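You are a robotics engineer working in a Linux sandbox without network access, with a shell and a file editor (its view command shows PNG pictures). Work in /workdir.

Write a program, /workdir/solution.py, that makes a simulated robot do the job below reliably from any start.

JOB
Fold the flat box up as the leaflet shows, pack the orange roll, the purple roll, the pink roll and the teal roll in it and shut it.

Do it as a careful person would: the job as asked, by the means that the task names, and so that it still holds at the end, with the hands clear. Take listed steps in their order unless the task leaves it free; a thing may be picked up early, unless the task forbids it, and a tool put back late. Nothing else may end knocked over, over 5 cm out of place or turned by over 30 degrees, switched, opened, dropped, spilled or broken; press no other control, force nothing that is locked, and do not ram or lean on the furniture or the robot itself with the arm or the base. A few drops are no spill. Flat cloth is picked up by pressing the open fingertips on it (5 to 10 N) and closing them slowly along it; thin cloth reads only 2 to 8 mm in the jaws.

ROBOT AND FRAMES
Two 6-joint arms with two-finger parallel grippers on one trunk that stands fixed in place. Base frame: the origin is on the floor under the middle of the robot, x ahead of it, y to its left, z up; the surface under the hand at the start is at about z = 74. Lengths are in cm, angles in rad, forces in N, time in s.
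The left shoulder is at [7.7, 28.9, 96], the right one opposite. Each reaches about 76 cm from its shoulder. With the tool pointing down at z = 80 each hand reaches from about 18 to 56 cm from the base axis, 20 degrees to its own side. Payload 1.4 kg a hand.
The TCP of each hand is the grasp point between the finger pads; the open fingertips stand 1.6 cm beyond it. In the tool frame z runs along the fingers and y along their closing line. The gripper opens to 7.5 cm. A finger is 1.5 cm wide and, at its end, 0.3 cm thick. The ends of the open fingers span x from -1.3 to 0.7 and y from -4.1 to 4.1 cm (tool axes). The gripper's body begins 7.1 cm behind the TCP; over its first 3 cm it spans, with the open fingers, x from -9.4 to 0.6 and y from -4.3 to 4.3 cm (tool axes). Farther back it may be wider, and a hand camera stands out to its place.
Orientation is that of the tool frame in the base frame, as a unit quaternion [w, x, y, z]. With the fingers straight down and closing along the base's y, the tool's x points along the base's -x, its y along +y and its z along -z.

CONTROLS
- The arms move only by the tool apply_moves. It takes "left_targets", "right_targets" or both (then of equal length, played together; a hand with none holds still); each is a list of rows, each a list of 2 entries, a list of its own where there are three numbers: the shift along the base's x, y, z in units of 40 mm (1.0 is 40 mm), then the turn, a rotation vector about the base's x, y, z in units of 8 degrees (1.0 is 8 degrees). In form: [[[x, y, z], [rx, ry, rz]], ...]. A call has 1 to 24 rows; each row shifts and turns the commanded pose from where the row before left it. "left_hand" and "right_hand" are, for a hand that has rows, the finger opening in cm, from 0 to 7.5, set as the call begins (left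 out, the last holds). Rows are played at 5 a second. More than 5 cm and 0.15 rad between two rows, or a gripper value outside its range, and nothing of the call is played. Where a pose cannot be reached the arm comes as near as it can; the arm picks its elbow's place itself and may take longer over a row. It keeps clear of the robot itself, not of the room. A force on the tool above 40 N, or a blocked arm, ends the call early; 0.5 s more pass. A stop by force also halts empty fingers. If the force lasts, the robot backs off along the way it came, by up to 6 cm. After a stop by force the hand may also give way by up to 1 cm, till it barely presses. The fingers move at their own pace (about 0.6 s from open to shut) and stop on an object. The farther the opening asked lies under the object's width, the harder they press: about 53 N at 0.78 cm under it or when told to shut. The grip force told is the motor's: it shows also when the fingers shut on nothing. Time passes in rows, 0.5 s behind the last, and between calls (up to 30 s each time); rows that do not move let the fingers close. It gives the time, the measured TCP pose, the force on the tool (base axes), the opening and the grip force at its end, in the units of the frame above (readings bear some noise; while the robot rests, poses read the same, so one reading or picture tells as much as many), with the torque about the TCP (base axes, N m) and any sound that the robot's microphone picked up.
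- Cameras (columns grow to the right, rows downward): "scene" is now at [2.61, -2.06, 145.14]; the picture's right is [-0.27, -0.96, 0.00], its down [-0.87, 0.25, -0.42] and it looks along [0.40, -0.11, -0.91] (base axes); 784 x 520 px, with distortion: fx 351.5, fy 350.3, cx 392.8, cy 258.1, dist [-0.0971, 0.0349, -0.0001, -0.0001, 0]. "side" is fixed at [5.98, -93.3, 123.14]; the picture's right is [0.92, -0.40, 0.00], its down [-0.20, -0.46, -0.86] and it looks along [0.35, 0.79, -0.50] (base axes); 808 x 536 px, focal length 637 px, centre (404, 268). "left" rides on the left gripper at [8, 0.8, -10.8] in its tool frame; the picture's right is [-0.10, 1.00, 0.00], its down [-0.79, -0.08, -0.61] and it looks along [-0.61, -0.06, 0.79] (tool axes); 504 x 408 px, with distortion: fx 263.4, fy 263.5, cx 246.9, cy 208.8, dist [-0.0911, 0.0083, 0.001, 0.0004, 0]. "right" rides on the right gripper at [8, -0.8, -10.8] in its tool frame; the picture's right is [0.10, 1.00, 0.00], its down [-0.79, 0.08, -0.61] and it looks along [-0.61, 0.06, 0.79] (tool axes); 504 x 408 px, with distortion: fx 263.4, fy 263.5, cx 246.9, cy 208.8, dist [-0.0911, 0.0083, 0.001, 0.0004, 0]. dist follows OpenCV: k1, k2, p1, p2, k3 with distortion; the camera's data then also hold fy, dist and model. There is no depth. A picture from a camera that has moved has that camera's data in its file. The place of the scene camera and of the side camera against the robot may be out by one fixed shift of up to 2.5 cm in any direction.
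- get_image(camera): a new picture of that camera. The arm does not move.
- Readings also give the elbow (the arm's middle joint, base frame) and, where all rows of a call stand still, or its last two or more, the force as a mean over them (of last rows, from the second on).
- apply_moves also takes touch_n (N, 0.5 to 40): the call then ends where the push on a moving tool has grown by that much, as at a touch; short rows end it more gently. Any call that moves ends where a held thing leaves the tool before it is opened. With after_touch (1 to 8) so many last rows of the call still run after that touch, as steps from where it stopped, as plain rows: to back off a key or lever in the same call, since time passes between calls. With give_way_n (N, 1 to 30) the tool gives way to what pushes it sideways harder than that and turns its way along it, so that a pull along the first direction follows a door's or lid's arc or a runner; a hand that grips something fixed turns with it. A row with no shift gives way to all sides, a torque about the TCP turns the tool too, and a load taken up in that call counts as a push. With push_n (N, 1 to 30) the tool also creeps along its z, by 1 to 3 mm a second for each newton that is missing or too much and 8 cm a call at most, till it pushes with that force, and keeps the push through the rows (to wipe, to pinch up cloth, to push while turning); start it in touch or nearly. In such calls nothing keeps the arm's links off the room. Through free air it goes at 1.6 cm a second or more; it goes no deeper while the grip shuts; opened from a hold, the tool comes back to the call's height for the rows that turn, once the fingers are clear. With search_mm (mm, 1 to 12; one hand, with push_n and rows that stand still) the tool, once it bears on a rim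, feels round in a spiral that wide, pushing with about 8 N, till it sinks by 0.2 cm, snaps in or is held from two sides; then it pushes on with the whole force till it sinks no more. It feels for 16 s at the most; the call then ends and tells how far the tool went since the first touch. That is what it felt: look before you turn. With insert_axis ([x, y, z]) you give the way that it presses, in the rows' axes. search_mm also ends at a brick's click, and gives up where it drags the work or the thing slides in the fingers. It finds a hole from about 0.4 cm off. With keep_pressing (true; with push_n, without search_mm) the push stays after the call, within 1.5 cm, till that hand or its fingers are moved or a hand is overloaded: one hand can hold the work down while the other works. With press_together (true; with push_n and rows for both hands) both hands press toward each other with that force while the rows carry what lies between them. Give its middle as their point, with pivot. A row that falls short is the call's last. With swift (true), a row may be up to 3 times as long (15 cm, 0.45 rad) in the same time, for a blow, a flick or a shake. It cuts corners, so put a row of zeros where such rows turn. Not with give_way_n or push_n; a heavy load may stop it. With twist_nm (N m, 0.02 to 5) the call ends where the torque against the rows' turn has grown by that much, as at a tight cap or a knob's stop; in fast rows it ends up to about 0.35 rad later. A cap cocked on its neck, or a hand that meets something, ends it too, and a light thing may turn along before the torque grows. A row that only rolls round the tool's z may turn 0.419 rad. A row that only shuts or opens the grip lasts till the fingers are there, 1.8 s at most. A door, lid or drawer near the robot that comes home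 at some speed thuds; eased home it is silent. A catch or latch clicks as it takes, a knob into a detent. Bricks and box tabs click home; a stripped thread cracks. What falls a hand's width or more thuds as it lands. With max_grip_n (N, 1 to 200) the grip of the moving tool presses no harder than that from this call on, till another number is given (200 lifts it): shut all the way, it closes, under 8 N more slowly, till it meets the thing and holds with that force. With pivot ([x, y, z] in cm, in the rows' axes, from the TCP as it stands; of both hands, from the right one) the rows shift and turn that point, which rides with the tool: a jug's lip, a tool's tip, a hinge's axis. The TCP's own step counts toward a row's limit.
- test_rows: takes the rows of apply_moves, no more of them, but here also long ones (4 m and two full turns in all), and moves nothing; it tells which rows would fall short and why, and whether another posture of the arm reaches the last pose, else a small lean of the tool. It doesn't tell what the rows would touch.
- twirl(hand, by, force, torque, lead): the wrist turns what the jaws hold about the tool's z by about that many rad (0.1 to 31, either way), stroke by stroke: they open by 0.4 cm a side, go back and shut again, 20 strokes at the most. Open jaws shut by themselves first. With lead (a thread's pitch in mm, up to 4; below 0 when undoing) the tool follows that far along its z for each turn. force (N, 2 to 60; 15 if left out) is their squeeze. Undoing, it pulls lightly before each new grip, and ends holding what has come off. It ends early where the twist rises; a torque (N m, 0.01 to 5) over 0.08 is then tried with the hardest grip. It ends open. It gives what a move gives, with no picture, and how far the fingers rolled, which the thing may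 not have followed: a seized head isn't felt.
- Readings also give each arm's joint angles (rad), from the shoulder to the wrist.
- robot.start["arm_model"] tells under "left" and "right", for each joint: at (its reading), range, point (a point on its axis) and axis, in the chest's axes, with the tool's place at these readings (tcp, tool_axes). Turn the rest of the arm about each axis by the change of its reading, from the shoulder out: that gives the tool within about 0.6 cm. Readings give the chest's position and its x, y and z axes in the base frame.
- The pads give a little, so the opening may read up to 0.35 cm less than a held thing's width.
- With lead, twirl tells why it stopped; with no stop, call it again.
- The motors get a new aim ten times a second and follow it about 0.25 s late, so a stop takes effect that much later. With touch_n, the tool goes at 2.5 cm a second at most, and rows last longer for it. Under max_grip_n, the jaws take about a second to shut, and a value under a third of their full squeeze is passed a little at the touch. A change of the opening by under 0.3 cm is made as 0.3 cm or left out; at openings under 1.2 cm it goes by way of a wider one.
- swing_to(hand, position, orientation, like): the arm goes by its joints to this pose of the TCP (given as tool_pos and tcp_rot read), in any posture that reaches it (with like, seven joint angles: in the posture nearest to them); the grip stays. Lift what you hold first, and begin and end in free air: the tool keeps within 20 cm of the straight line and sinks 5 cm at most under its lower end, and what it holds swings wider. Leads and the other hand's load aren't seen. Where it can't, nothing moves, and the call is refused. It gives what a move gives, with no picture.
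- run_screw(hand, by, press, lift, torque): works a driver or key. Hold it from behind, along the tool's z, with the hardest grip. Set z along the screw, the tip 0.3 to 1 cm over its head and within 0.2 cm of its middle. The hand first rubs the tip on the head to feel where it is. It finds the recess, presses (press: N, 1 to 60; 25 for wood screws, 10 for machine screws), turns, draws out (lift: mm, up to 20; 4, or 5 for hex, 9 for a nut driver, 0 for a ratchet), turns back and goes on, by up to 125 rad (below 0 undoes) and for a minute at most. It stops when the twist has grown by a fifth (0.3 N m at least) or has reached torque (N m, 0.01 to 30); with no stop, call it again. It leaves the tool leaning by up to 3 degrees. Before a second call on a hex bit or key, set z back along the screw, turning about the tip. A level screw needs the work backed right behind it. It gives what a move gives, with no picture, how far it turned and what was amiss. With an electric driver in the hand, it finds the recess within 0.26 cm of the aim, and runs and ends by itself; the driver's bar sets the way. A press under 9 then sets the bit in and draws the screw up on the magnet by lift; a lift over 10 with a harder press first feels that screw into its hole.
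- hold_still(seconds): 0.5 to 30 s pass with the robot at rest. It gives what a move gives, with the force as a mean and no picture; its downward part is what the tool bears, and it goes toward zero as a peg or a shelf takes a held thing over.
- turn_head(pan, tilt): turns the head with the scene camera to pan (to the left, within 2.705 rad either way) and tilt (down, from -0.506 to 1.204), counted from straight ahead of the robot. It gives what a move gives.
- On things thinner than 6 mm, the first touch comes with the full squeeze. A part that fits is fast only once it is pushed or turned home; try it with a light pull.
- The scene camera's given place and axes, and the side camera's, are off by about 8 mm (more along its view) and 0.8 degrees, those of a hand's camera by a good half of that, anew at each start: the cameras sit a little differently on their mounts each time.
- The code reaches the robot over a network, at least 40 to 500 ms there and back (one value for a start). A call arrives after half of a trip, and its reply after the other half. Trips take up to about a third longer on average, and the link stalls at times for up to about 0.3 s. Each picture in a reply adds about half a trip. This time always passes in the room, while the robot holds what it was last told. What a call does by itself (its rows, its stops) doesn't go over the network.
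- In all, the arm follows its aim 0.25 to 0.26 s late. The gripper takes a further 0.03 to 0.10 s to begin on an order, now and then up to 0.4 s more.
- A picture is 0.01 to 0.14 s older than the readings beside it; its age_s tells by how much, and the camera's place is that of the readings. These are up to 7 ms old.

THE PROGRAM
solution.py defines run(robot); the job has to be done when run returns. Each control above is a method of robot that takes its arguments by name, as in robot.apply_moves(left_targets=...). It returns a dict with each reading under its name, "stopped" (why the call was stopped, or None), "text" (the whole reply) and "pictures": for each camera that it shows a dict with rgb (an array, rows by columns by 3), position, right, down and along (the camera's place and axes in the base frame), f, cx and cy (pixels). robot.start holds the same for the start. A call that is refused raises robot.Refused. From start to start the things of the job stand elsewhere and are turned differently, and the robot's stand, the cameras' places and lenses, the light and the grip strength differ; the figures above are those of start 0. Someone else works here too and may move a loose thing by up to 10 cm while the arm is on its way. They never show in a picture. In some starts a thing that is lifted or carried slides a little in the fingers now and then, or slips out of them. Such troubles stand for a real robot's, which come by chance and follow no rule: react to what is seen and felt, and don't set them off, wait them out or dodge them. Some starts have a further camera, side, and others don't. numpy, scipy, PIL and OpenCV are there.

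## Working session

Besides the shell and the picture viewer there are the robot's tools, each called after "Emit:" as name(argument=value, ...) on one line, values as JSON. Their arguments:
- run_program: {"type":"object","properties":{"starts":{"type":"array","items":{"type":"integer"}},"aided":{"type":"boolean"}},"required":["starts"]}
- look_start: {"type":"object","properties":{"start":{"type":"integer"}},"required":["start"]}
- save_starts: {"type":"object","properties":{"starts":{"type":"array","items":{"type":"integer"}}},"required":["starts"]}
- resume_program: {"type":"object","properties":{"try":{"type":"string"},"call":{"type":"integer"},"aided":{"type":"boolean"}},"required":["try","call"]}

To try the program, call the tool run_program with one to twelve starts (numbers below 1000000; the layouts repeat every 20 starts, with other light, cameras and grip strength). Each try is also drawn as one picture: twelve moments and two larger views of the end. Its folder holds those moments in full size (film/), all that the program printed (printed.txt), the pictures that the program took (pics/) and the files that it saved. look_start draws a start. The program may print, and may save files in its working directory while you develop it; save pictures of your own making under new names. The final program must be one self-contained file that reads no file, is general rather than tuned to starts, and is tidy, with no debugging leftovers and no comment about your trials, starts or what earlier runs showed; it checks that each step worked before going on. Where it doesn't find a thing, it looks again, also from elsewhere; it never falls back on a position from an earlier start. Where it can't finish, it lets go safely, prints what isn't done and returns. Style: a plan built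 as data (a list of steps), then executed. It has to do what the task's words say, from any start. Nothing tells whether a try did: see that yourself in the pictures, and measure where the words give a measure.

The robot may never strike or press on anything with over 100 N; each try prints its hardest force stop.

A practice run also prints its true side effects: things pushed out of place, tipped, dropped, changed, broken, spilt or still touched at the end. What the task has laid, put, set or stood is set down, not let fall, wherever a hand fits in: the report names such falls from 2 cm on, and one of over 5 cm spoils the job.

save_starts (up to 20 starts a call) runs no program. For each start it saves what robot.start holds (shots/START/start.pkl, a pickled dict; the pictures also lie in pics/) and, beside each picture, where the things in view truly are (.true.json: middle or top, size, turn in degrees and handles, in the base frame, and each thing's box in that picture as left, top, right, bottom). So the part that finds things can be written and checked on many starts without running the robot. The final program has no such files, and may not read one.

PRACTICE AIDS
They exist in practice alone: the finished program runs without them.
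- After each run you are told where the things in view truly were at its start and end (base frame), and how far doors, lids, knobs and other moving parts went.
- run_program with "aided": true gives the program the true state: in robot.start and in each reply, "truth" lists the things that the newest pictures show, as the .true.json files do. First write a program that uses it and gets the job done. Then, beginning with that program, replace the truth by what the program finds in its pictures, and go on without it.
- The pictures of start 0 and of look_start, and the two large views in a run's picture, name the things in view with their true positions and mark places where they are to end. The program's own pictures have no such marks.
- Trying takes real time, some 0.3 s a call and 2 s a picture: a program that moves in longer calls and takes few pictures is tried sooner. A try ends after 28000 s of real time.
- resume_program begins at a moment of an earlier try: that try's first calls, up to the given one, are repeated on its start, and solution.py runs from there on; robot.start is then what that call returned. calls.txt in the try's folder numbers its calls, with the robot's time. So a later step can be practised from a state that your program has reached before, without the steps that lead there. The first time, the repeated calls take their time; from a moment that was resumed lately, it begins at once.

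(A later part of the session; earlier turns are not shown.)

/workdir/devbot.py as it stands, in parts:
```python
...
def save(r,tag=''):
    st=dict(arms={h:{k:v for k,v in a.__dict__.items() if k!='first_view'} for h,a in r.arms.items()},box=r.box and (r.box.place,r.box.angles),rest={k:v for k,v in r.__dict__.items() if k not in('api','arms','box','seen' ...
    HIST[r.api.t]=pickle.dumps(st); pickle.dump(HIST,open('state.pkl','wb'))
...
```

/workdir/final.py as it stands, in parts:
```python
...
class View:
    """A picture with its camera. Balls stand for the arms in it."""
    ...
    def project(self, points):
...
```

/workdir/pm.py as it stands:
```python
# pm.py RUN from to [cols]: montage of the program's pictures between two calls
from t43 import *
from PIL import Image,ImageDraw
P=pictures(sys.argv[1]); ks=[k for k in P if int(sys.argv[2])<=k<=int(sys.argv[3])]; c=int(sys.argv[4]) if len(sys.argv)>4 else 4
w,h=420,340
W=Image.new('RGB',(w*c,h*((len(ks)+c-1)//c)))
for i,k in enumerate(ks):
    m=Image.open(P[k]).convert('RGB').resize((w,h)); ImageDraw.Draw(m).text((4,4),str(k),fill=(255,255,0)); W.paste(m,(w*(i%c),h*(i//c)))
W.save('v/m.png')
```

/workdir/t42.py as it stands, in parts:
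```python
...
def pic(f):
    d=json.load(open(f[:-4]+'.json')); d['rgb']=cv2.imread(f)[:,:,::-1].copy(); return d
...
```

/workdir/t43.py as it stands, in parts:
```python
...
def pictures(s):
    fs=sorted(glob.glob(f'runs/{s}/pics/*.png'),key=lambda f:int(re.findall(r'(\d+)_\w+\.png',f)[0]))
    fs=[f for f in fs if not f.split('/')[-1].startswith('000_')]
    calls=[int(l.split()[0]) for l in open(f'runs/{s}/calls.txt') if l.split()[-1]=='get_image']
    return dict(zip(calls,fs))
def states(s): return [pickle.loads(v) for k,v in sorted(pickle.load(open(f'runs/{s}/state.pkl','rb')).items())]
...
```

```bash
cd /workdir; tail -30 runs/116_start86/printed.txt | cut -c1-300; ls runs/116_start86 | grep -v -E "^(fit|look)_"; grep -n "ROLL_\|TRAY_\|^TIP\|^TABLE\|^WIDE" src/*.py | head -30; sed -n '/^def colours/,/^def find_roll/p' src/b_*.py
```

```text
Trying to roll the inner wall in and lock its tabs: the tabs do not go into their slots
Trying to pack the teal roll: the teal roll is not where it was
Trying to pack the teal roll: the teal roll is not where it was
Trying to pack the teal roll: the teal roll is not where it was
Trying to pack the teal roll: the teal roll is not where it was
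Trying to pack the teal roll: the teal roll is not where it was
Trying to pack the teal roll: the teal roll is not where it was
Trying to pack the teal roll: the teal roll is not where it was
Not done from step 18 pack the teal roll
calls.txt
film
film.png
log.txt
notes.txt
pics
printed.txt
solution.py
state.pkl
src/a_geom.py:12:TABLE = 74.0
src/a_geom.py:69:TIP = 1.8
src/a_geom.py:70:WIDE = 7.4
src/b_where.py:5:ROLL_RADIUS, ROLL_HEIGHT, ROLL_FLOOR = 2.7, 2.2, TABLE + .3
src/b_where.py:8:def find_roll(view, colour, floor=ROLL_FLOOR):
src/b_where.py:20:            rim = ROLL_RADIUS * ring + ROLL_HEIGHT * UP * (ring @ (view.eye - middle) < ROLL_RADIUS)[:, None]
src/c_robot.py:13:TRAY_REACH, TRAY_TOP = 6.4, TABLE + 1.2                    # how far the tray may reach round each roll on it
src/c_robot.py:290:            gaps += [cylinder_distance(centres, place, TRAY_REACH - .8, TRAY_TOP) for place in self.tray]
src/c_robot.py:292:            gaps.append(cylinder_distance(centres, place, ROLL_RADIUS + .8 * ("rolls" not in touching), ROLL_FLOOR + ROLL_HEIGHT))
src/g_pack.py:15:    return placed(vec(*middle[:2], ROLL_FLOOR + 1.45), tool(turn(UP, heading) @ X, 0, lean), ON_ROLL)
src/g_pack.py:25:    gaps += [cylinder_distance(points, place, ROLL_RADIUS, ROLL_FLOOR + ROLL_HEIGHT) for name, place in robot.rolls.items() if name != colour]
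src/g_pack.py:61:    return abs(arm.opening + .2 - 2 * ROLL_RADIUS) < .7
src/i_slide.py:14:    low = points[points[:, 2] < TRAY_TOP + 2]
src/i_slide.py:16:    gaps = [np.linalg.norm(low[:, :2] - place, axis=1).min() - TRAY_REACH for place in robot.tray + rolls]
def colours(view):
    """Hue, saturation and brightness, with the colour cast taken out."""
    rgb = cv2.GaussianBlur(view.rgb.astype(np.float32), (0, 0), .7) / 255
    hsv = cv2.cvtColor(rgb, cv2.COLOR_RGB2HSV)
    grey = np.r_[rgb[(hsv[..., 1] < .25) & (hsv[..., 2] > .25)], np.ones((1, 3), np.float32)]
    return cv2.cvtColor(rgb / np.median(grey / grey.mean(1, keepdims=True), 0), cv2.COLOR_RGB2HSV)


def tinted(hsv, name):
    hue, leeway, least = TINTS[name]
    return (np.abs((hsv[..., 0] - hue + 180) % 360 - 180) < leeway) & (hsv[..., 1] > least) & (hsv[..., 2] > .1)


def sample(image, pixels):
    """The image's values at pixels, which have two leading axes."""
    pixels = np.asarray(pixels, np.float32)
    return cv2.remap(image, pixels[..., 0], pixels[..., 1], cv2.INTER_LINEAR, borderMode=cv2.BORDER_REPLICATE)


class View:
    """A picture with its camera. Balls stand for the arms in it."""

    def __init__(self, picture):
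        self.rgb = np.asarray(picture["rgb"])
        self.eye = np.array(picture["position"], float)
        self.R = Rotation.from_matrix(np.array([picture[k] for k in ("right", "down", "along")]).T).as_matrix()
        self.focal = vec(picture["f"], picture.get("fy", picture["f"]))
        self.centre = vec(picture["cx"], picture["cy"])
        self.lens = np.array(picture.get("dist", [0] * 5), float)
        self.size = np.array(self.rgb.shape[1::-1])
        self.balls = np.zeros((0, 3)), np.zeros(0)
        smooth = cv2.GaussianBlur(self.rgb.astype(np.float32), (0, 0), .7)
        self.brown, self.light = smooth[..., 0] - smooth[..., 2], smooth.mean(-1)

    def shifted(self, change):
        view = copy.copy(self)
        view.eye, view.R = self.eye + change[:3], cv2.Rodrigues(np.array(change[3:6]))[0] @ self.R
        return view

    def project(self, points):
        q = (points - self.eye) @ self.R
        u = q[..., :2] / np.maximum(q[..., 2:], 1e-3)
        u = u * np.minimum(1, 1.7 / (np.linalg.norm(u, axis=-1, keepdims=True) + 1e-9))
        r = (u * u).sum(-1, keepdims=True)
        k1, k2, p1, p2, k3 = self.lens
        tilt = vec(p2, p1)
        return (u * (1 + r * (k1 + r * (k2 + r * k3)) + 2 * (u @ tilt)[..., None]) + r * tilt) * self.focal + self.centre

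    def rays(self, pixels):
        K = np.array([[self.focal[0], 0, self.centre[0]], [0, self.focal[1], self.centre[1]], [0, 0, 1]])
        u = cv2.undistortPointsIter(np.array(pixels, float).reshape(-1, 1, 2), K, self.lens, None, None, (3, 30, 1e-7))
        return unit(np.c_[u[:, 0], np.ones(len(u))]) @ self.R.T

    def on_plane(self, pixels, z):
        rays = self.rays(pixels)
        return self.eye + rays * ((z - self.eye[2]) / rays[:, 2:])

    def cover(self, centres, radii):
        self.balls = (centres - self.eye) @ self.R, radii

    def sees(self, points, border=5):
        """Whether points are in the picture and not behind an arm."""
        pixels, (centres, radii) = self.project(points), self.balls
        along = unit(points - self.eye) @ self.R @ centres.T
        hidden = ((centres ** 2).sum(1) - along ** 2 < radii ** 2) & (along > 0)
        hidden &= along - radii < np.linalg.norm(points - self.eye, axis=1)[:, None]
        return (pixels > border).all(1) & (pixels < self.size - border - 1).all(1) & ~hidden.any(1)

    def sort_pixels(self):
        """Coarse maps of where there is card (1) or plainly none (-1), and of where there are rolls."""
        hsv = colours(self)[::COARSE, ::COARSE]
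        grid = np.stack(np.meshgrid(*(np.arange(0, count, COARSE) for count in self.size)), -1)
        shown = self.sees(self.eye + 200 * self.rays(grid)).reshape(grid.shape[:2]) & (hsv[..., 2] > .1)
        self.cell = 2 * (COARSE * (self.eye[2] - TABLE) / self.focal[0]) ** 2
        self.rolls = tinted(hsv, "purple") | tinted(hsv, "pink") | tinted(hsv, "teal")
        self.card = (2 * (tinted(hsv, "card") | tinted(hsv, "orange")) - 1) * (shown & ~self.rolls)


# The outline of a finger as its camera sees it: x, distance beyond the pad, z (tool axes).
FINGER_BACK = np.array([(.55, .07, 1.56), (.55, .28, 1.56), (.55, .75, -1.1), (.55, 2.34, -4.9)])
FINGER_PAD = np.array([(.3, .07, 1.8), (-.7, .07, 1.73), (-1.4, .07, 1.07), (-4.2, .07, -3.07)])


def mount_shift(view, pose, opening):
    """How far a hand camera sits off its told place (tool axes), found from the fingers' outline."""
    points, tangents = [], []
    for side in (-1, 1):
        for line, way in ((FINGER_BACK, 1), (FINGER_PAD, -1)):
            line = (line + [0, opening / 2, 0]) * [1, side, 1]
            for a, b in zip(line, line[1:]):
                count = int(np.clip(np.linalg.norm(b - a) * 6, 2, 14))
                points += [a + (b - a) * (i + .5) / count for i in range(count)]
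                tangents += [unit(b - a) * way * side] * count
    p, R = pose
    points, tangents = np.array(points) @ R.T + p, np.array(tangents) @ R.T
    normals = unit(view.project(points + .05 * tangents) - view.project(points))[:, ::-1] * [1, -1]
    light = np.log(view.light + 40)
    best = np.zeros(3)
    for step, count, width in ((.17, 10, 3), (.05, 4, 1.5), (.02, 3, 1.2)):
        shifts = best + np.stack(np.meshgrid(*[np.arange(-count, count + 1) * step] * 3), -1).reshape(-1, 3)
        pixels = view.project(points - (shifts @ R.T)[:, None])
        rise = sample(light, pixels + normals * width) - sample(light, pixels - normals * width)
        best = shifts[np.clip(rise, -.2, .4).mean(1).argmax()]
    steps = np.arange(-3, 3.1, .25)
    for _ in range(2):
        pixels = view.project(points - R @ best)
        rise = np.maximum(np.diff(sample(view.light, pixels[:, None] + normals[:, None] * steps[:, None])), 1e-3) ** 2
        offsets = (rise * (steps[1:] - .125)).sum(1) / rise.sum(1)
        J = ((view.project(points - R @ best - .01 * R.T[:, None]) - pixels) * normals).sum(-1).T / .01
        weight = 1 / (1 + (offsets / .7) ** 2)
        best = best + np.linalg.solve((J.T * weight) @ J, (J.T * weight) @ offsets)
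    return best


def card_edges(view, box, names=NAMES):
    """Points where the card's brown should end in the picture, the pixel ways out of it, and their panels."""
    pick = np.isin(EDGE_OWNERS, [NAMES.index(n) for n in names])
    owners = EDGE_OWNERS[pick]
    points = np.einsum("nij,nj->ni", box.turns[owners], EDGE_POINTS[pick]) + box.shifts[owners]
    tangents = np.einsum("nij,nj->ni", box.turns[owners], EDGE_TANGENTS[pick])
    seen = view.sees(points)
    points, tangents, owners = points[seen], tangents[seen], owners[seen]
    depth = np.linalg.norm(points - view.eye, axis=1)
    across = unit(np.cross(tangents, points - view.eye)) * (depth / view.focal[0])[:, None]
    kinds, depths = box.cast(view.eye, unit(np.concatenate([points + k * across for k in (-1.6, -.3, .3, 1.6)]) - view.eye))
    face, depths = (kinds == 2).reshape(4, -1), depths.reshape(4, -1)
    good = (face[0] == face[1]) & (face[2] == face[3]) & (face[1] != face[2]) & (depths[1:3].min(0) > depth - .5)
    across *= np.where(face[0], 1, -1)[:, None]
    along = unit(view.project(points + .05 * tangents) - view.project(points))
    normals = along[:, ::-1] * [1, -1]
    normals *= np.sign(((view.project(points + across) - view.project(points)) * normals).sum(1))[:, None]
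    return points[good], normals[good], owners[good]


def edge_rates(view, box, points, normals, owners, creases):
    """How many pixels edge points move outward with the camera's shift and turn, and with a degree of each crease."""
    motions = [-axis + 0 * points for axis in np.eye(3)] + [-np.cross(axis, points - view.eye) for axis in np.eye(3)]
    for name in creases:
        middle, axis = box.crease(name)
        moved = np.isin(owners, [NAMES.index(n) for n in family(name)])
        motions.append(np.cross(axis, points - middle) * moved[:, None] * np.radians(1))
    return ((view.project(points + 1e-4 * np.array(motions)) - view.project(points)) * normals).sum(-1).T / 1e-4


def brown_drop(view, pixels, normals, width=1.5):
    """How sharply the brown ends at pixels; about 0.3 at a clear edge."""
    inside, outside = pixels - normals * width, pixels + normals * width
    return (sample(view.brown, inside) - sample(view.brown, outside)) / (sample(view.light, inside) + 15)


def edge_offsets(view, points, normals, reach):
    """How many pixels from each point the brown really ends, and whether it does."""
    steps = np.arange(-reach, reach + .1, .5)
    pixels = view.project(points)[:, None] + normals[:, None] * steps[:, None]
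    drop = brown_drop(view, pixels, normals[:, None])
    best = (np.minimum(drop, .25) + .2 * drop - .08 * (steps / reach) ** 2).argmax(1)
    weight = np.exp(-.5 * ((steps - steps[best, None]) / 1.2) ** 2) * np.maximum(drop, 1e-3) ** 3
    return (weight * steps).sum(1) / weight.sum(1), drop[np.arange(len(best)), best] > .07


def edge_score(view, box, names, slack=1.5):
    """Evidence for these panels' being as the box has them: edges found count for it, missing ones against."""
    points, normals, _ = card_edges(view, box, names)
    if not len(points):
        return 0.0
    pixels = view.project(points)[:, None] + normals[:, None] * vec(-slack, 0, slack)[:, None]
    drop = (brown_drop(view, pixels, normals[:, None]) * [.8, 1, .8]).max(1)
    return float((np.clip(drop, 0, .2) / .2 - .3).sum())


def area_score(view, box):
    """Evidence for the box's outline: card inside it counts for it; anything else, and rolls where the lid is, against."""
    mask = np.zeros(view.card.shape, np.uint8)
    for name in sorted(NAMES, key="lid".__eq__):
        cv2.fillPoly(mask, [np.int32(view.project(box.on(name, OUTLINES[name])) * 16 / COARSE)], 1 + (name == "lid"), shift=4)
    return view.cell * (view.card[mask > 0].sum() - 3 * view.rolls[mask > 1].sum())


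class Fit:
    """A camera's pose against the box, and some creases, fitted to the card's edges.

    prior is the covariance of the camera's shift and turn; creases gives each free crease's spread.
    """

    def __init__(self, view, box, prior, creases, reaches, start=np.zeros(6), names=NAMES):
        view = view.shifted(start)
        known = np.diag(np.r_[np.zeros(6), [1 / spread ** 2 for spread in creases.values()]])
        known[:6, :6] = np.linalg.inv(prior)
        total, information, self.agree, self.count = np.r_[start, np.zeros(len(creases))], known, 0, 0
        for reach in reaches:
            points, normals, owners = card_edges(view, box, names)
            if len(points) < 8:
                break
            offsets, found = edge_offsets(view, points, normals, reach)
            J = edge_rates(view, box, points, normals, owners, creases)
            change = np.zeros(len(total))
            for scale in np.geomspace(reach, max(.7, reach / 6), 6):
                weight = found / (1 + ((offsets - J @ change) / scale) ** 2) ** 2 / (2.5 * scale) ** 2
                information = (J.T * weight) @ J + known
                change = np.linalg.solve(information, (J.T * weight) @ offsets - known @ total)
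            total += change
            view = view.shifted(change)
            box = box.folded({n: box.angles[n] + d for n, d in zip(creases, change[6:])})
            self.agree, self.count = int((found & (np.abs(offsets - J @ change) < 1.5)).sum()), len(points)
        self.view, self.box, self.change, self.spread = view, box, total[:6], np.linalg.inv(information)[:6, :6]
        self.score = edge_score(view, box, NAMES, 1) + area_score(view, box) - self.change @ known[:6, :6] @ self.change

    @property
    def good(self):
        return self.agree >= max(30, .5 * self.count)


def best_fit(view, box, prior, loose, ranges):
    """The best of several fits. loose gives the spread of creases that are about known, ranges the span of the rest."""
    pixels = view.focal[0] * np.sqrt(np.trace(prior[:3, :3]) / np.sum((view.eye - box.origin) ** 2) + np.trace(prior[3:, 3:]))
    reaches = [r for r in (40, 30, 20, 14, 9) if r < 2 * pixels] + [6, 4, 3]
    unsure = {n for name in ranges for n in family(name)}
    starts = [np.zeros(6)]
    if pixels > 12:
        draws = np.random.default_rng(0).multivariate_normal(np.zeros(6), prior, 100)
        starts += sorted(draws, key=lambda draw: -area_score(view.shifted(draw), box))[:4 if pixels < 35 else 8]
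    sure = [n for n in NAMES if n not in unsure]
    fits = [Fit(view, box, prior, loose, reaches, start, names) for start in starts for names in ([sure, NAMES] if ranges else [sure])]
    best = max(fits, key=lambda fit: fit.score)
    free = {**loose, **{name: 8.0 for name in ranges}}
    for name in list(ranges) * min(2, len(ranges)):
        seed, shapes = best, [best.box.folded({name: angle}) for angle in np.arange(ranges[name][0], ranges[name][1] + 1, 2.0)]
        scores = np.array([edge_score(seed.view, shape, family(name)) + area_score(seed.view, shape) for shape in shapes])
        peaks = [i for i in np.argsort(-scores) if scores[i] >= scores[max(0, i - 3):i + 4].max()]
        fits = [Fit(view, shapes[i], prior, free, (6, 4, 3), seed.change) for i in peaks[:4]]
        best = max(fits, key=lambda fit: fit.score)
    return best


# ---------------------------------------------------------------- finding the things on the table

ROLL_RADIUS, ROLL_HEIGHT, ROLL_FLOOR = 2.7, 2.2, TABLE + .3


def find_roll(view, colour, floor=ROLL_FLOOR):
```

```bash
cd /workdir; grep -n "^def \|^class " src/*.py | awk -F'[:(]' '{printf "%s ", $3}' | sed 's/def //g' | fold -w 200; echo; sed -n '/^def brace_pose/,/^def /p' src/*.py; sed -n '/^def merit/,/^def [a-z_]*(/p;/^def best_of/,/^def [a-z_]*(/p' src/*.py; sed -n '/^def tool/,/^def /p;/^def placed/,/^def /p;/^def carried/,/^def /p;/^def cylinder_distance/,/^def /p' src/a_geom.py src/c_robot.py; grep -n "TINTS" -A3 src/b_vision.py | head -8; cat e42.py; cat e50.py
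```

```text
class Failed vec unit sin cos turn rotation_vector about between class Linkage mirrored family panel_planes edge_points outline_points class Box colours tinted sample class View mount_shift card_edges
 edge_rates brown_drop edge_offsets edge_score area_score class Fit best_fit find_roll from_above best_match find_box find_leaflet class Stopped wrench block_distance cylinder_distance leaflet_distanc
e class Arm class Robot tool placed lifted carried joints_of merit best_of springs_back_to crease_torque heading cross class Section sections first_grip over_thumb plan_thumb plant_thumb lift_thumb fo
ld flatten take_edge steer pinch_depth plan_curl curl pinched brace_pose brace let_go ear_grips on_ear plan_ear fold_ear front_shape front_bend base_hold hold_base front_cuts curled front_grip plan_ra
ise raise_front on_front on_table plan_roll face_front roll_front on_wall_top plan_press press_home on_roll grasp_ratings plan_carry see_rolls see_packed holds_roll set_down carry flap_grip lid_liftin
g plan_back raise_back on_lid astride_back on_corner sweep tucking_poses plan_tuck plan_lid lower_lid tuck_flap shut_lid table_room stages_to apart lies_flat sliding_holds slide suitability best_place
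 make_room planned clear_hands see_box find_things survey calibrate panel_needs lift_off vantage face measure stand_up turn_ear ready_to_roll lift_front lock_front last_needs lift_back pack is_shut cl
ose attempt 
def brace_pose(robot, arm, spots, partner, press=5, later=()):
    """A pose that presses the shut fingers on one of these spots; None if there is none.

    It keeps clear of the other arm at the joints partner, and also serves with the box as it is to be later.
    """
    if robot.bracing is arm and not later and robot.clearance(arm, arm.goal, 0, touching=NAMES, other=partner) > 0:
        return arm.pose(arm.goal)
    box = robot.box
    tips = [box.at((*spot, 2 * HALF)[:3]) for spot in spots]
    poses = [placed(tip, R) for tip in tips for R, _ in BRACING]
    p, R = (np.array(part) for part in zip(*poses))
    q = np.array([arm.joints(*pose) for pose in [(p, R), (p + 5 * UP, R)] + [carried((p, R), box, each, "base") for each in later]])
    reach, upright = np.minimum(arm.margin(q).min(0) * 10 - .6, 2), np.tile([1.5 - slant / 50 for _, slant in BRACING], len(tips))
    reach[np.min([arm.pose(joints)[0][:, 0] for joints in q], 0) < robot.brink] = 0
    flat = [name for name, R, gap in zip(NAMES, box.turns, box.distances(tips[0])) if R[2, 2] > cos(15) or gap < 1.5]
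    best = 0, None
    for i in np.argsort(-reach - upright):
        if reach[i] > 0 and reach[i] + upright[i] > best[0]:
            room = min(reach[i], robot.clearance(arm, q[:2, i], 0, None, flat, partner, press, -.5).min(),
                       *(robot.clearance(arm, joints, 0, each, flat, False, press, .3) for joints, each in zip(q[2:, i], later)))
            best = max(best, ((room > 0) * (room + upright[i]), poses[i]), key=lambda pair: pair[0])
    return best[1]


def brace(robot, arm, pose, press=5, slant=0):
def merit(robot, arm, poses, opening=WIDE, **options):
    """How well the arm takes all these poses: negative if one is out of reach or not clear."""
    q = joints_of(arm, poses)
    margin = arm.margin(q).min()
    if margin < 0 or np.abs(np.diff(q[:, 5])).max(initial=0) > 2.5:
        return margin - 9
    return min(margin * 10 - .4, robot.clearance(arm, q, opening, **{"touching": NAMES, **options}).min())


def best_of(options, rate):
def best_of(options, rate):
    """The highest rating, and the option that has it. Plans are rated so that 1 is good and 0 is impossible."""
    return max(((rate(option), option) for option in options), key=lambda pair: pair[0], default=(0, None))


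# ---------------------------------------------------------------- folding a panel off the table

SLIDES = 62              # above this slant between a panel and a pad, its edge slides
PRESS, INWARD = 22, 3    # how the thumb bears on the card, N
OVERTURNING = vec(-5, -17)      # the same, while it pushes a steep panel over
PINCHED = 14             # from this angle on, an edge is high enough to be pinched
CREASE_YIELD = 1.25      # N cm for each cm of crease
CREASE_LENGTH = {name: 3.5 if "ear" in name else 15 if "wing" in name else 14.4 if name == "flap" else 16 for name in NAMES}
WIDTH = {"far side": 3.92, "near side": 3.92, "front wall": 3.89, "wall top": .68, "inner wall": 3.71,
         "back wall": 3.92, "lid": 16.27, "flap": 3.1, "far wing": 3.1, "near wing": 3.1}


def springs_back_to(angle):
def cylinder_distance(points, middle, radius, top):
    out = np.linalg.norm(points[..., :2] - middle, axis=-1) - radius
    return np.hypot(np.maximum(out, 0), np.maximum(points[..., 2] - top, 0))


def leaflet_distance(points, foot, facing):
6:TINTS = {"orange": (23, 9, .56), "purple": (268, 20, .28), "pink": (340, 16, .22), "teal": (184, 18, .3),
7-         "card": (31, 14, .24)}     # hue, its leeway and the least saturation
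8-
9-
--
19:    hue, leeway, least = TINTS[name]
20-    return (np.abs((hsv[..., 0] - hue + 180) % 360 - 180) < leeway) & (hsv[..., 1] > least) & (hsv[..., 2] > .1)
21-
RESUME=""
def strayed(arm, pose):
    p,R=arm.now; return (p-pose[0]+TIP*(R-pose[1])[:,2])
def run(robot):
    r=boot(robot)
    for k in range(4): attempt(r,*PLAN[k])
    cases=[('teal','right',-21,45),('orange','right',0,45),('pink','right',14,30),('orange','right',7,255),('purple','right',-7,45),('teal','right',-21,75),('purple','right',-7,135),('pink','left',-28,0),('orange','left',-28,0),('teal','left',-28,0)]
    for colour,h,lean,hd in cases:
        arm=r.arms[h]
        try:
            if grasp_ratings(r,arm,colour,r.rolls[colour],lean,WIDE)[hd//15]<0: continue
            r.make_way(arm,[lifted(on_roll(r.rolls[colour],hd,lean),3)])
            r.travel(arm,lifted(on_roll(r.rolls[colour],hd,lean),OVER_WALLS),WIDE)
            see_rolls(r,r.view(h)); pose=on_roll(r.rolls[colour],hd,lean); u=pose[1][:,1]; v=np.cross(UP,u)
            f=lambda o:f'{10*o@u:.0f},{10*o@v:.0f},{10*o[2]:.0f}'
            out=[]; stray=np.zeros(3); before=np.array(r.api.T[colour+' roll']['centre'])
            for i in range(4):
                r.move(arm,*(lifted((pose[0]-stray,pose[1]),2.6+by) for by in (2,0)),step=.6,wait=1)
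                off=strayed(arm,lifted(pose,2.6)); out.append(f(off))
                if abs(off@u)<.2 and np.linalg.norm(off)<.45: break
                stray=np.clip(stray+.8*off,-1,1)*vec(1,1,.6)
            out.append('|')
            for z in (1.8,1,0):
                r.move(arm,lifted((pose[0]-stray,pose[1]),z),step=.5,wait=1); out.append(f(strayed(arm,lifted(pose,z))))
            r.rise(arm,OVER_WALLS); r.view(h)
            print(colour[:2],h[0],lean,hd,*out,'moved %.1f'%np.linalg.norm(np.array(r.api.T[colour+' roll']['centre'])-before))
        except Failed as e: print(colour,e)
    clear_hands(r)
```

```bash
cd /workdir; sed -n '/^class Robot/,/    def land/p' src/c_robot.py; cat final_run.py; cat common.py
```

```text
class Robot:
    """The two arms, and what is known of the things round them."""

    def __init__(self, api):
        self.api = api
        self.arms = {name: Arm(name, api.start) for name in HANDS}
        self.box = None
        self.brink = SURE_TABLE
        self.leaflet = None
        self.bracing = None
        self.carrying = None
        self.rolls = {}
        self.tray = []
        self.packed = set()
        self.clicks = 0
        self.wary = 0       # further room to the robot itself, once its own guard has stepped in
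        self.scene_error = np.zeros(6)
        self.doubt = np.diag(np.r_[np.zeros(15), 1.5, 1.5, 1.5, .012, .012, .012] ** 2)
        for name, arm in self.arms.items():
            J = arm.jacobian(arm.q)[:3]
            self.doubt[ERRORS[name], ERRORS[name]] = np.linalg.inv(np.diag(np.radians([1.5, 3, 3, 4, 2.5, 2.5]) ** -2) + J.T @ J)

    def take(self, reply):
        for arm in self.arms.values():
            arm.read(reply)
        self.clicks += str(reply.get("heard")).count("click")
        return reply

    def play(self, paths, grips=None, loads=None, squeeze=None, wait=0, again=2):
        """Play joint paths, one row a point. A hand's load grows to the given one over the first rows."""
        count = max(map(len, paths.values())) + wait
        poses = {}
        for name, path in paths.items():
            arm = self.arms[name]
            if arm.margin(np.array(path), 0).min() < -.05:
                raise Failed(f"the {name} arm cannot reach there")
        for name, path in paths.items():
            arm = self.arms[name]
            before, after = arm.load, (loads or {}).get(name, np.zeros(6))
            shares = np.minimum(1, np.arange(1, count + 1) / min(4, count))[:, None]
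            ramp = after if np.ndim(after) == 2 else before + (after - before) * shares
            poses[name] = [arm.told] + [arm.command(path[min(i, len(path) - 1)], ramp[min(i, len(ramp) - 1)])
                                        for i in range(count)]
        rows = {name: [] for name in paths}
        for i in range(count):
            steps = {name: (p[i + 1][0] - p[i][0], rotation_vector(p[i + 1][1] @ p[i][1].T)) for name, p in poses.items()}
            parts = 1 + int(max(max(np.linalg.norm(a) / 4.5, np.linalg.norm(b) / .14) for a, b in steps.values()))
            for name, (a, b) in steps.items():
                rows[name] += [[list(a / 4 / parts), list(np.degrees(b) / 8 / parts)]] * parts
        options = {name + "_hand": float(np.clip(width, 0, 7.5)) for name, width in (grips or {}).items()}
        if squeeze:
            options["max_grip_n"] = squeeze
        beyond = max(np.linalg.norm(arm.told[0] - arm.pose(arm.aim)[0]) for arm in map(self.arms.get, paths))
        size = 24 if beyond < 7.5 else 2
        for i in range(0, max(map(len, rows.values())), size):
            reply = self.take(self.api.apply_moves(**{n + "_targets": r[i:i + size] for n, r in rows.items()}, **options))
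            options = {}
            stop = reply["stopped"] or next((line for line in reply["text"].splitlines() if "commanded pose is now" in line), None)
            trouble = stop or next((f"{k}: {v}" for k, v in reply.items() if "out of reach" in k), None)
            if trouble:
                break
        else:
            return reply
        jolt = "force on the tool" in trouble and all(np.linalg.norm(self.arms[name].felt[:3]) < 12 for name in paths)
        self.recover(trouble, bool(stop), paths)
        if not again or not (jolt or "left the tool" in trouble):
            raise Stopped(trouble)
        rest = {name: path[np.abs(np.array(path) - self.arms[name].q).sum(1).argmin():] for name, path in paths.items()}
        return self.play(rest, grips, loads, squeeze, wait, again - 1)

    def recover(self, trouble, both, paths):
        """Take up the commands again after a stop, and with them the press of a hand that held the box."""
        holder = self.bracing if both and self.bracing and self.bracing.name not in paths else None
        hold = holder and (holder.goal, holder.load)
        self.wary += .6 * ("would meet" in trouble)
        for name, arm in self.arms.items():
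            if both or name in paths or name in trouble:
                arm.accept()
                arm.unsure |= "reach" in trouble
        for share in (.5, 1) if holder else ():
            self.play({holder.name: [hold[0]]}, loads={holder.name: share * hold[1]}, wait=2)

    def move(self, arm, *poses, step=1.5, swing=5, grip=None, load=None, **options):
        """Move one hand through poses on straight lines, by step cm or swing degrees a row at most."""
        path, last = [], arm.pose(arm.goal)
        for pose in poses or [last]:
            angle = np.degrees(np.linalg.norm(rotation_vector(pose[1] @ last[1].T)))
            count = max(1, int(np.ceil(max(np.linalg.norm(pose[0] - last[0]) / step, angle / swing))))
            path += [arm.joints(*between(last, pose, (i + 1) / count)) for i in range(count)]
            last = pose
        return self.play({arm.name: path}, None if grip is None else {arm.name: grip},
                         None if load is None else {arm.name: load}, **options)

    def settle(self, arm, within=.12, tries=4, most=.03):
        """Trim the command until the hand is where it was sent."""
        for _ in range(tries):
            error = arm.goal - arm.q
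            effects = arm.jacobian(arm.q, arm.tip) * error * vec(1, 1, 1, 8, 8, 8)[:, None]
            if np.linalg.norm(effects.sum(1)) < within:
                return
            wrong = np.linalg.norm(effects, axis=0) > within / 2
            arm.trim = np.clip(arm.trim + error * (wrong & (arm.slack * np.sign(error) > .9)), -most, most)
            arm.slack = np.where(wrong, np.sign(error), arm.slack)
            self.move(arm, load=arm.load, wait=1)

    def land(self, arm, pose, gap=.6):


def run(robot):
    robot, steps = Robot(robot), list(PLAN)
    while steps and attempt(robot, *steps[0]):
        steps.pop(0)
    if steps:
        print("Not done:", "; ".join(text for text, *_ in steps))
    try:
        clear_hands(robot)
    except (Failed, robot.api.Refused) as trouble:
        print("The hands could not be parked:", trouble)
def run(robot):
    import time
    r=boot(robot)
    for k in range(getattr(r,'step',0),len(PLAN)):
        r.step=k; save(r); t=time.time(); c=time.process_time()
        note('==',k,PLAN[k][0],'call',r.api.n)
        if k==globals().get('UNTIL'): return
        try: ok=attempt(r,*PLAN[k])
        except Exception: note(traceback.format_exc()); print(traceback.format_exc()[-600:]); return
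        check(r,f'done {time.time()-t:.0f}s cpu {time.process_time()-c:.0f}')
        if not ok: print('Not done from step',k,PLAN[k][0]); break
    else: print('all done')
    try: clear_hands(r)
    except Failed as e: print(e)
```

```bash
cd /workdir; sed -n '1,62p' src/d_fold.py | grep -v '^$' | sed -n '1,50p'; grep -n "BRACING" -B1 -A3 src/f_twist.py | head -20; sed -n '/^def brace(/,/^def ear_grips/p' src/f_twist.py; grep -n "FINGER_BALLS *=" -A4 src/c_robot.py; sed -n '/    def balls/,/    def [a-z]*(/p' src/c_robot.py; grep -n "def local" -A3 src/a_geom.py; grep -n "def at" -A3 src/a_geom.py
```

```text
# ---------------------------------------------------------------- placing a hand
def tool(line, roll=0, lean=0, flip=1):
    """Fingers down and closing along the level way line. roll lifts the finger on that side,
    lean swings the fingers to the left of line, and flip = -1 puts the camera on the other side."""
    y = line * flip
    return turn(np.cross(line, UP), roll) @ turn(line, lean) @ np.c_[np.cross(UP, y), y, -UP]
def placed(point, R, tip=(0, 0, TIP)):
    """The pose that brings a point of the tool to a point in the room."""
    return point - R @ np.asarray(tip, float), R
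def lifted(pose, by):
    return pose[0] + UP * by, pose[1]
def carried(pose, before, after, name):
    """Where a pose gets to that rides on a panel."""
    k = NAMES.index(name)
    Q = after.turns[k] @ before.turns[k].T
    return after.shifts[k] + (pose[0] - before.shifts[k]) @ Q.T, Q @ pose[1]
def joints_of(arm, poses):
    return arm.joints(np.array([p for p, _ in poses]), np.array([R for _, R in poses]))
def merit(robot, arm, poses, opening=WIDE, **options):
    """How well the arm takes all these poses: negative if one is out of reach or not clear."""
    q = joints_of(arm, poses)
    margin = arm.margin(q).min()
    if margin < 0 or np.abs(np.diff(q[:, 5])).max(initial=0) > 2.5:
        return margin - 9
    return min(margin * 10 - .4, robot.clearance(arm, q, opening, **{"touching": NAMES, **options}).min())
def best_of(options, rate):
    """The highest rating, and the option that has it. Plans are rated so that 1 is good and 0 is impossible."""
    return max(((rate(option), option) for option in options), key=lambda pair: pair[0], default=(0, None))
4-
5:BRACING = [(tool(turn(UP, heading) @ X, roll, lean), np.hypot(roll, lean))
6-           for heading in range(0, 360, 30) for roll in (0, 15, -15, 30, -30, 45, -45) for lean in (0, 20, -20, -40)]
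7-
8-
--
23-    tips = [box.at((*spot, 2 * HALF)[:3]) for spot in spots]
24:    poses = [placed(tip, R) for tip in tips for R, _ in BRACING]
25-    p, R = (np.array(part) for part in zip(*poses))
26-    q = np.array([arm.joints(*pose) for pose in [(p, R), (p + 5 * UP, R)] + [carried((p, R), box, each, "base") for each in later]])
27:    reach, upright = np.minimum(arm.margin(q).min(0) * 10 - .6, 2), np.tile([1.5 - slant / 50 for _, slant in BRACING], len(tips))
28-    reach[np.min([arm.pose(joints)[0][:, 0] for joints in q], 0) < robot.brink] = 0
29-    flat = [name for name, R, gap in zip(NAMES, box.turns, box.distances(tips[0])) if R[2, 2] > cos(15) or gap < 1.5]
30-    best = 0, None
def brace(robot, arm, pose, press=5, slant=0):
    """Hold the box down with one hand."""
    if robot.bracing is arm and np.allclose(pose[0], arm.pose(arm.goal)[0]):
        return
    let_go(robot)
    note("brace", arm.name, ((pose[0] + TIP * pose[1][:, 2] - robot.box.origin) @ robot.box.R).round(1), (pose[1][:, 2] @ robot.box.R).round(1))
    robot.make_way(arm, [pose, lifted(pose, 6)])
    robot.travel(arm, lifted(pose, 5), 0)
    pose = lifted(pose, robot.land(arm, pose))
    held = 0
    try:
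        for force in np.r_[np.arange(7, press - 2, 7), press + vec(0, 3, 6, 9)]:
            robot.move(arm, pose, load=wrench((slant - UP) * force, TIP * pose[1][:, 2]), wait=2)
            held = force
            if force >= press and (arm.felt[2] > .75 * press or np.linalg.norm(arm.told[0] - pose[0]) > 7.8):
                break
    except Stopped:     # the arm gives no more in this posture
        for force in np.linspace(0, max(held - 1, 4), 3)[1:]:
            robot.move(arm, pose, load=wrench((slant - UP) * force, TIP * pose[1][:, 2]), wait=1)
    robot.bracing = arm


def let_go(robot):
    arm, robot.bracing = robot.bracing, None
    if arm:
        robot.move(arm, wait=4)
        robot.rise(arm)


def ear_grips(name):
249:    def local(self, place):
250-        """A place on the table, in box axes."""
251-        return (place[:2] - self.place[:2]) @ self.R[:2, :2]
252-
245:    def at(self, point):
246-        """A point in box axes, in the base frame."""
247-        return self.origin + np.asarray(point, float) @ self.R.T
248-
```

```bash
cd /workdir; export OMP_NUM_THREADS=1 OPENBLAS_NUM_THREADS=1; python3 -c "
from t43 import *
from PIL import Image,ImageDraw
W=Image.new('RGB',(500*3,400*2))
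for i,s in enumerate(['112_start31','112_start35','114_start72','114_start74','116_start86']):
    P=pictures(s); k=[k for k in P if 'scene' in P[k]]; k=k[-4] if i<4 else k[-1]; print(s,k,P[k])
    v=View(pic(P[k])); st=states(s)[-1]; c=np.r_[np.mean(st['rest']['tray'],0)*.6+.4*st['box'][0][:2],75]; u=v.project(c)
    m=Image.open(P[k]).convert('RGB').crop((u[0]-100,u[1]-80,u[0]+100,u[1]+80)).resize((500,400),Image.LANCZOS); W.paste(m,(500*(i%3),400*(i//3)))
W.save('v/m.png')
"
```

```text
112_start31 1280 runs/112_start31/pics/1350_scene.png
112_start35 1377 runs/112_start35/pics/1446_scene.png
114_start72 1215 runs/114_start72/pics/1283_scene.png
114_start74 1232 runs/114_start74/pics/1300_scene.png
116_start86 1300 runs/116_start86/pics/1370_scene.png
```

View /workdir/v/m.png

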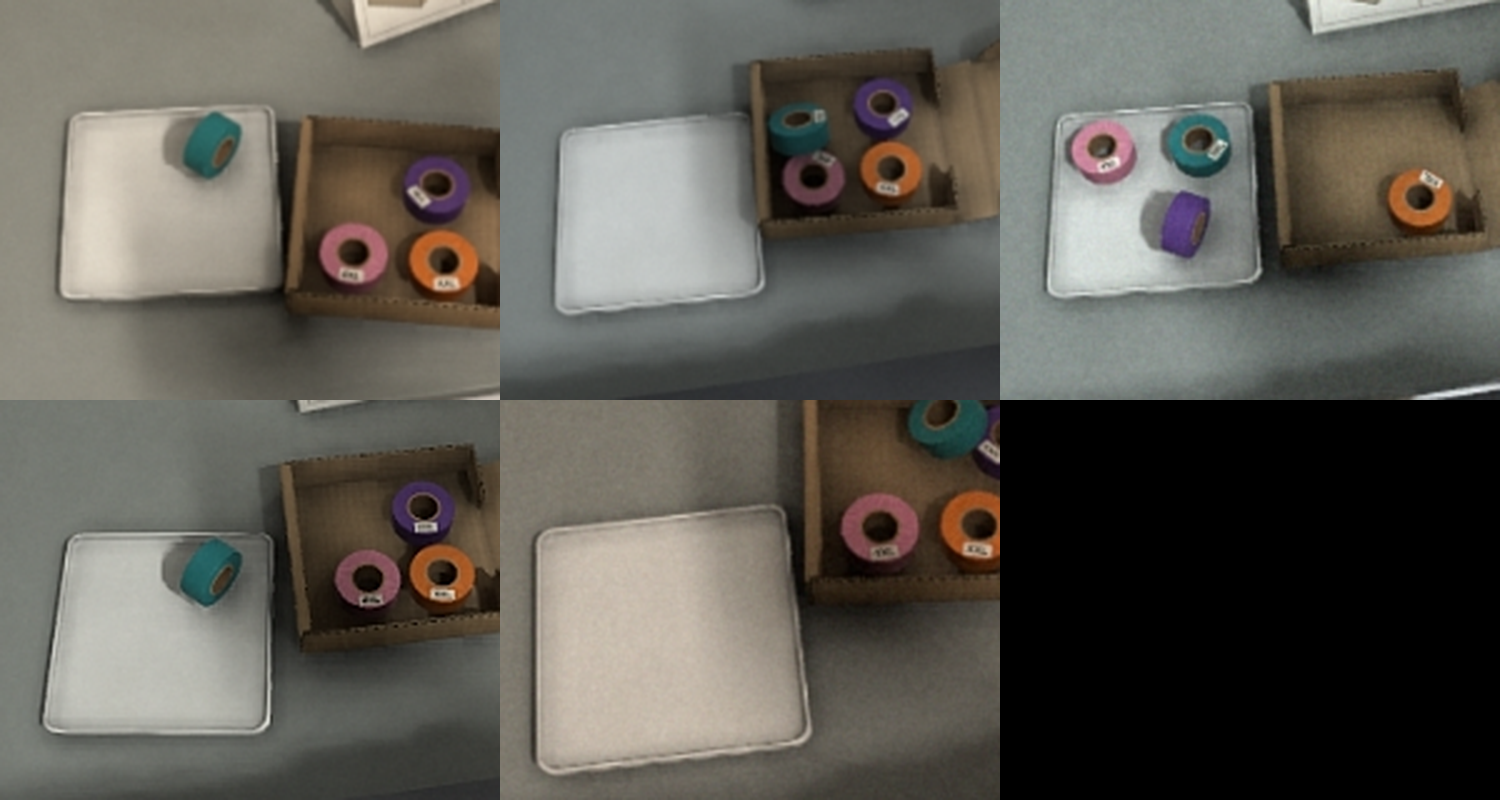

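```bash
cd /workdir; export OMP_NUM_THREADS=1 OPENBLAS_NUM_THREADS=1; sed -n '/^# == 18/,/^# == 19/p' runs/112_start35/log.txt | cut -c1-150 | head -24; n=$(grep "^== 18" runs/112_start35/notes.txt | awk '{print $NF}'); python3 pm.py 112_start35 $n $((n+32)); grep -n "def set_down" -A12 runs/112_start35/solution.py
```

```text
# == 18 pack the teal roll call 1298
# pack teal left -14 0 30
1299 travel:921 R24 e11.5,10.3,-4.1 r16,-4,-2 F3,-1,2 T3,-8,-4 o7.4g0 d17/0.35/0.52 | 
1300 travel:921 R11 e0.7,-0.8,1.1 r-2,-1,-1 F2,-1,1 T-1,-7,1 o7.4g0 | 
1301 travel:921 L22 e-0.1,0.0,-0.2 r0,1,0 F-3,2,0 T5,0,5 o7.4g0 | 
1303 carry:1838 L5 e-0.3,-0.1,-0.2 r0,1,0 F-4,2,1 T5,4,5 o7.4g0 | 
1304 settle:842 L2 e0.2,-0.3,0.0 r-1,0,-1 F-1,-1,-1 T7,4,5 o7.4g0 | 
1305 settle:842 L2 e0.4,-0.3,0.0 r-1,-1,0 F3,-1,0 T-1,2,7 o7.4g0 | 
1306 settle:842 L2 e0.5,-0.3,0.0 r-1,-1,0 F3,-3,-1 T-4,-4,2 o7.4g0 | 
1307 settle:842 L2 e-0.1,0.1,0.0 r0,0,0 F3,-2,-1 T-5,1,2 o7.4g0 | 
1308 carry:1840 L7 e0.0,0.0,0.1 r0,0,0 F0,0,2 T-1,6,3 o7.4g0 | 
1309 carry:1841 L7 e-0.1,0.0,0.0 r0,0,0 F0,-2,4 T2,8,3 o5.3g20 | 
1310 rise:856 L5 e0.0,0.1,-0.3 r0,0,0 F-1,0,-1 T-2,-2,5 o5.3g20 | 
1311 travel:921 L20 e0.2,-0.1,0.5 r0,0,0 F0,0,1 T1,5,-2 o5.3g20 | 
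# askew [ 0.05 -0.08] False
# look left 143/184 -3.3,1.1,-0.2 0.0,0.1,0.7 [125, 354]
1313 set_down:1820 L11 e0.1,-0.3,-1.4 r0,0,0 F4,-3,-2 T6,2,5 o5.3g20 | 
1314 settle:842 L2 e1.1,-0.9,2.3 r-3,-3,-1 F3,-2,-1 T0,-5,6 o5.3g20 | 
1315 settle:842 L2 e0.5,-0.4,1.9 r-1,-2,0 F0,0,1 T-6,0,2 o5.3g20 | 
1316 settle:842 L2 e-0.5,0.4,-0.3 r1,1,0 F-3,1,3 T-6,6,0 o5.3g20 | 
1317 settle:842 L2 e-0.5,0.4,-0.3 r1,1,0 F-2,1,2 T-5,0,1 o5.3g20 | 
1318 set_down:1822 L10 e-0.7,0.5,3.2 r0,1,0 F-2,2,13 T-17,29,-6 o5.3g20 | 
1319 set_down:1823 L5 e-0.1,0.1,2.5 r-1,0,0 F-1,0,11 T-19,29,-4 o6.4g0 | 
1320 rise:856 L6 e0.7,-0.2,2.9 r-2,-2,0 F-7,4,0 T-4,-2,2 o6.4g0 |  B38.7,-10.4,-4.0
1819:def set_down(robot, arm, pose):
1820-    robot.move(arm, lifted(pose, OVER_WALLS - .5), lifted(pose, 2.9), step=.6, wait=1)
1821-    robot.settle(arm, .3)
1822-    robot.move(arm, lifted(pose, -.4), step=.5, wait=3)
1823-    robot.move(arm, grip=6.4, wait=4)
1824-    robot.carrying = None
1825-    robot.rise(arm, OVER_WALLS)
1826-
1827-
1828-def carry(robot, colour):
1829-    """Take a roll across its rim and set it down at its place in the box."""
1830-    arm, lean, taking, putting = planned(robot, plan_carry, colour)
1831-    note("pack", colour, arm.name, lean, taking, putting)
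```

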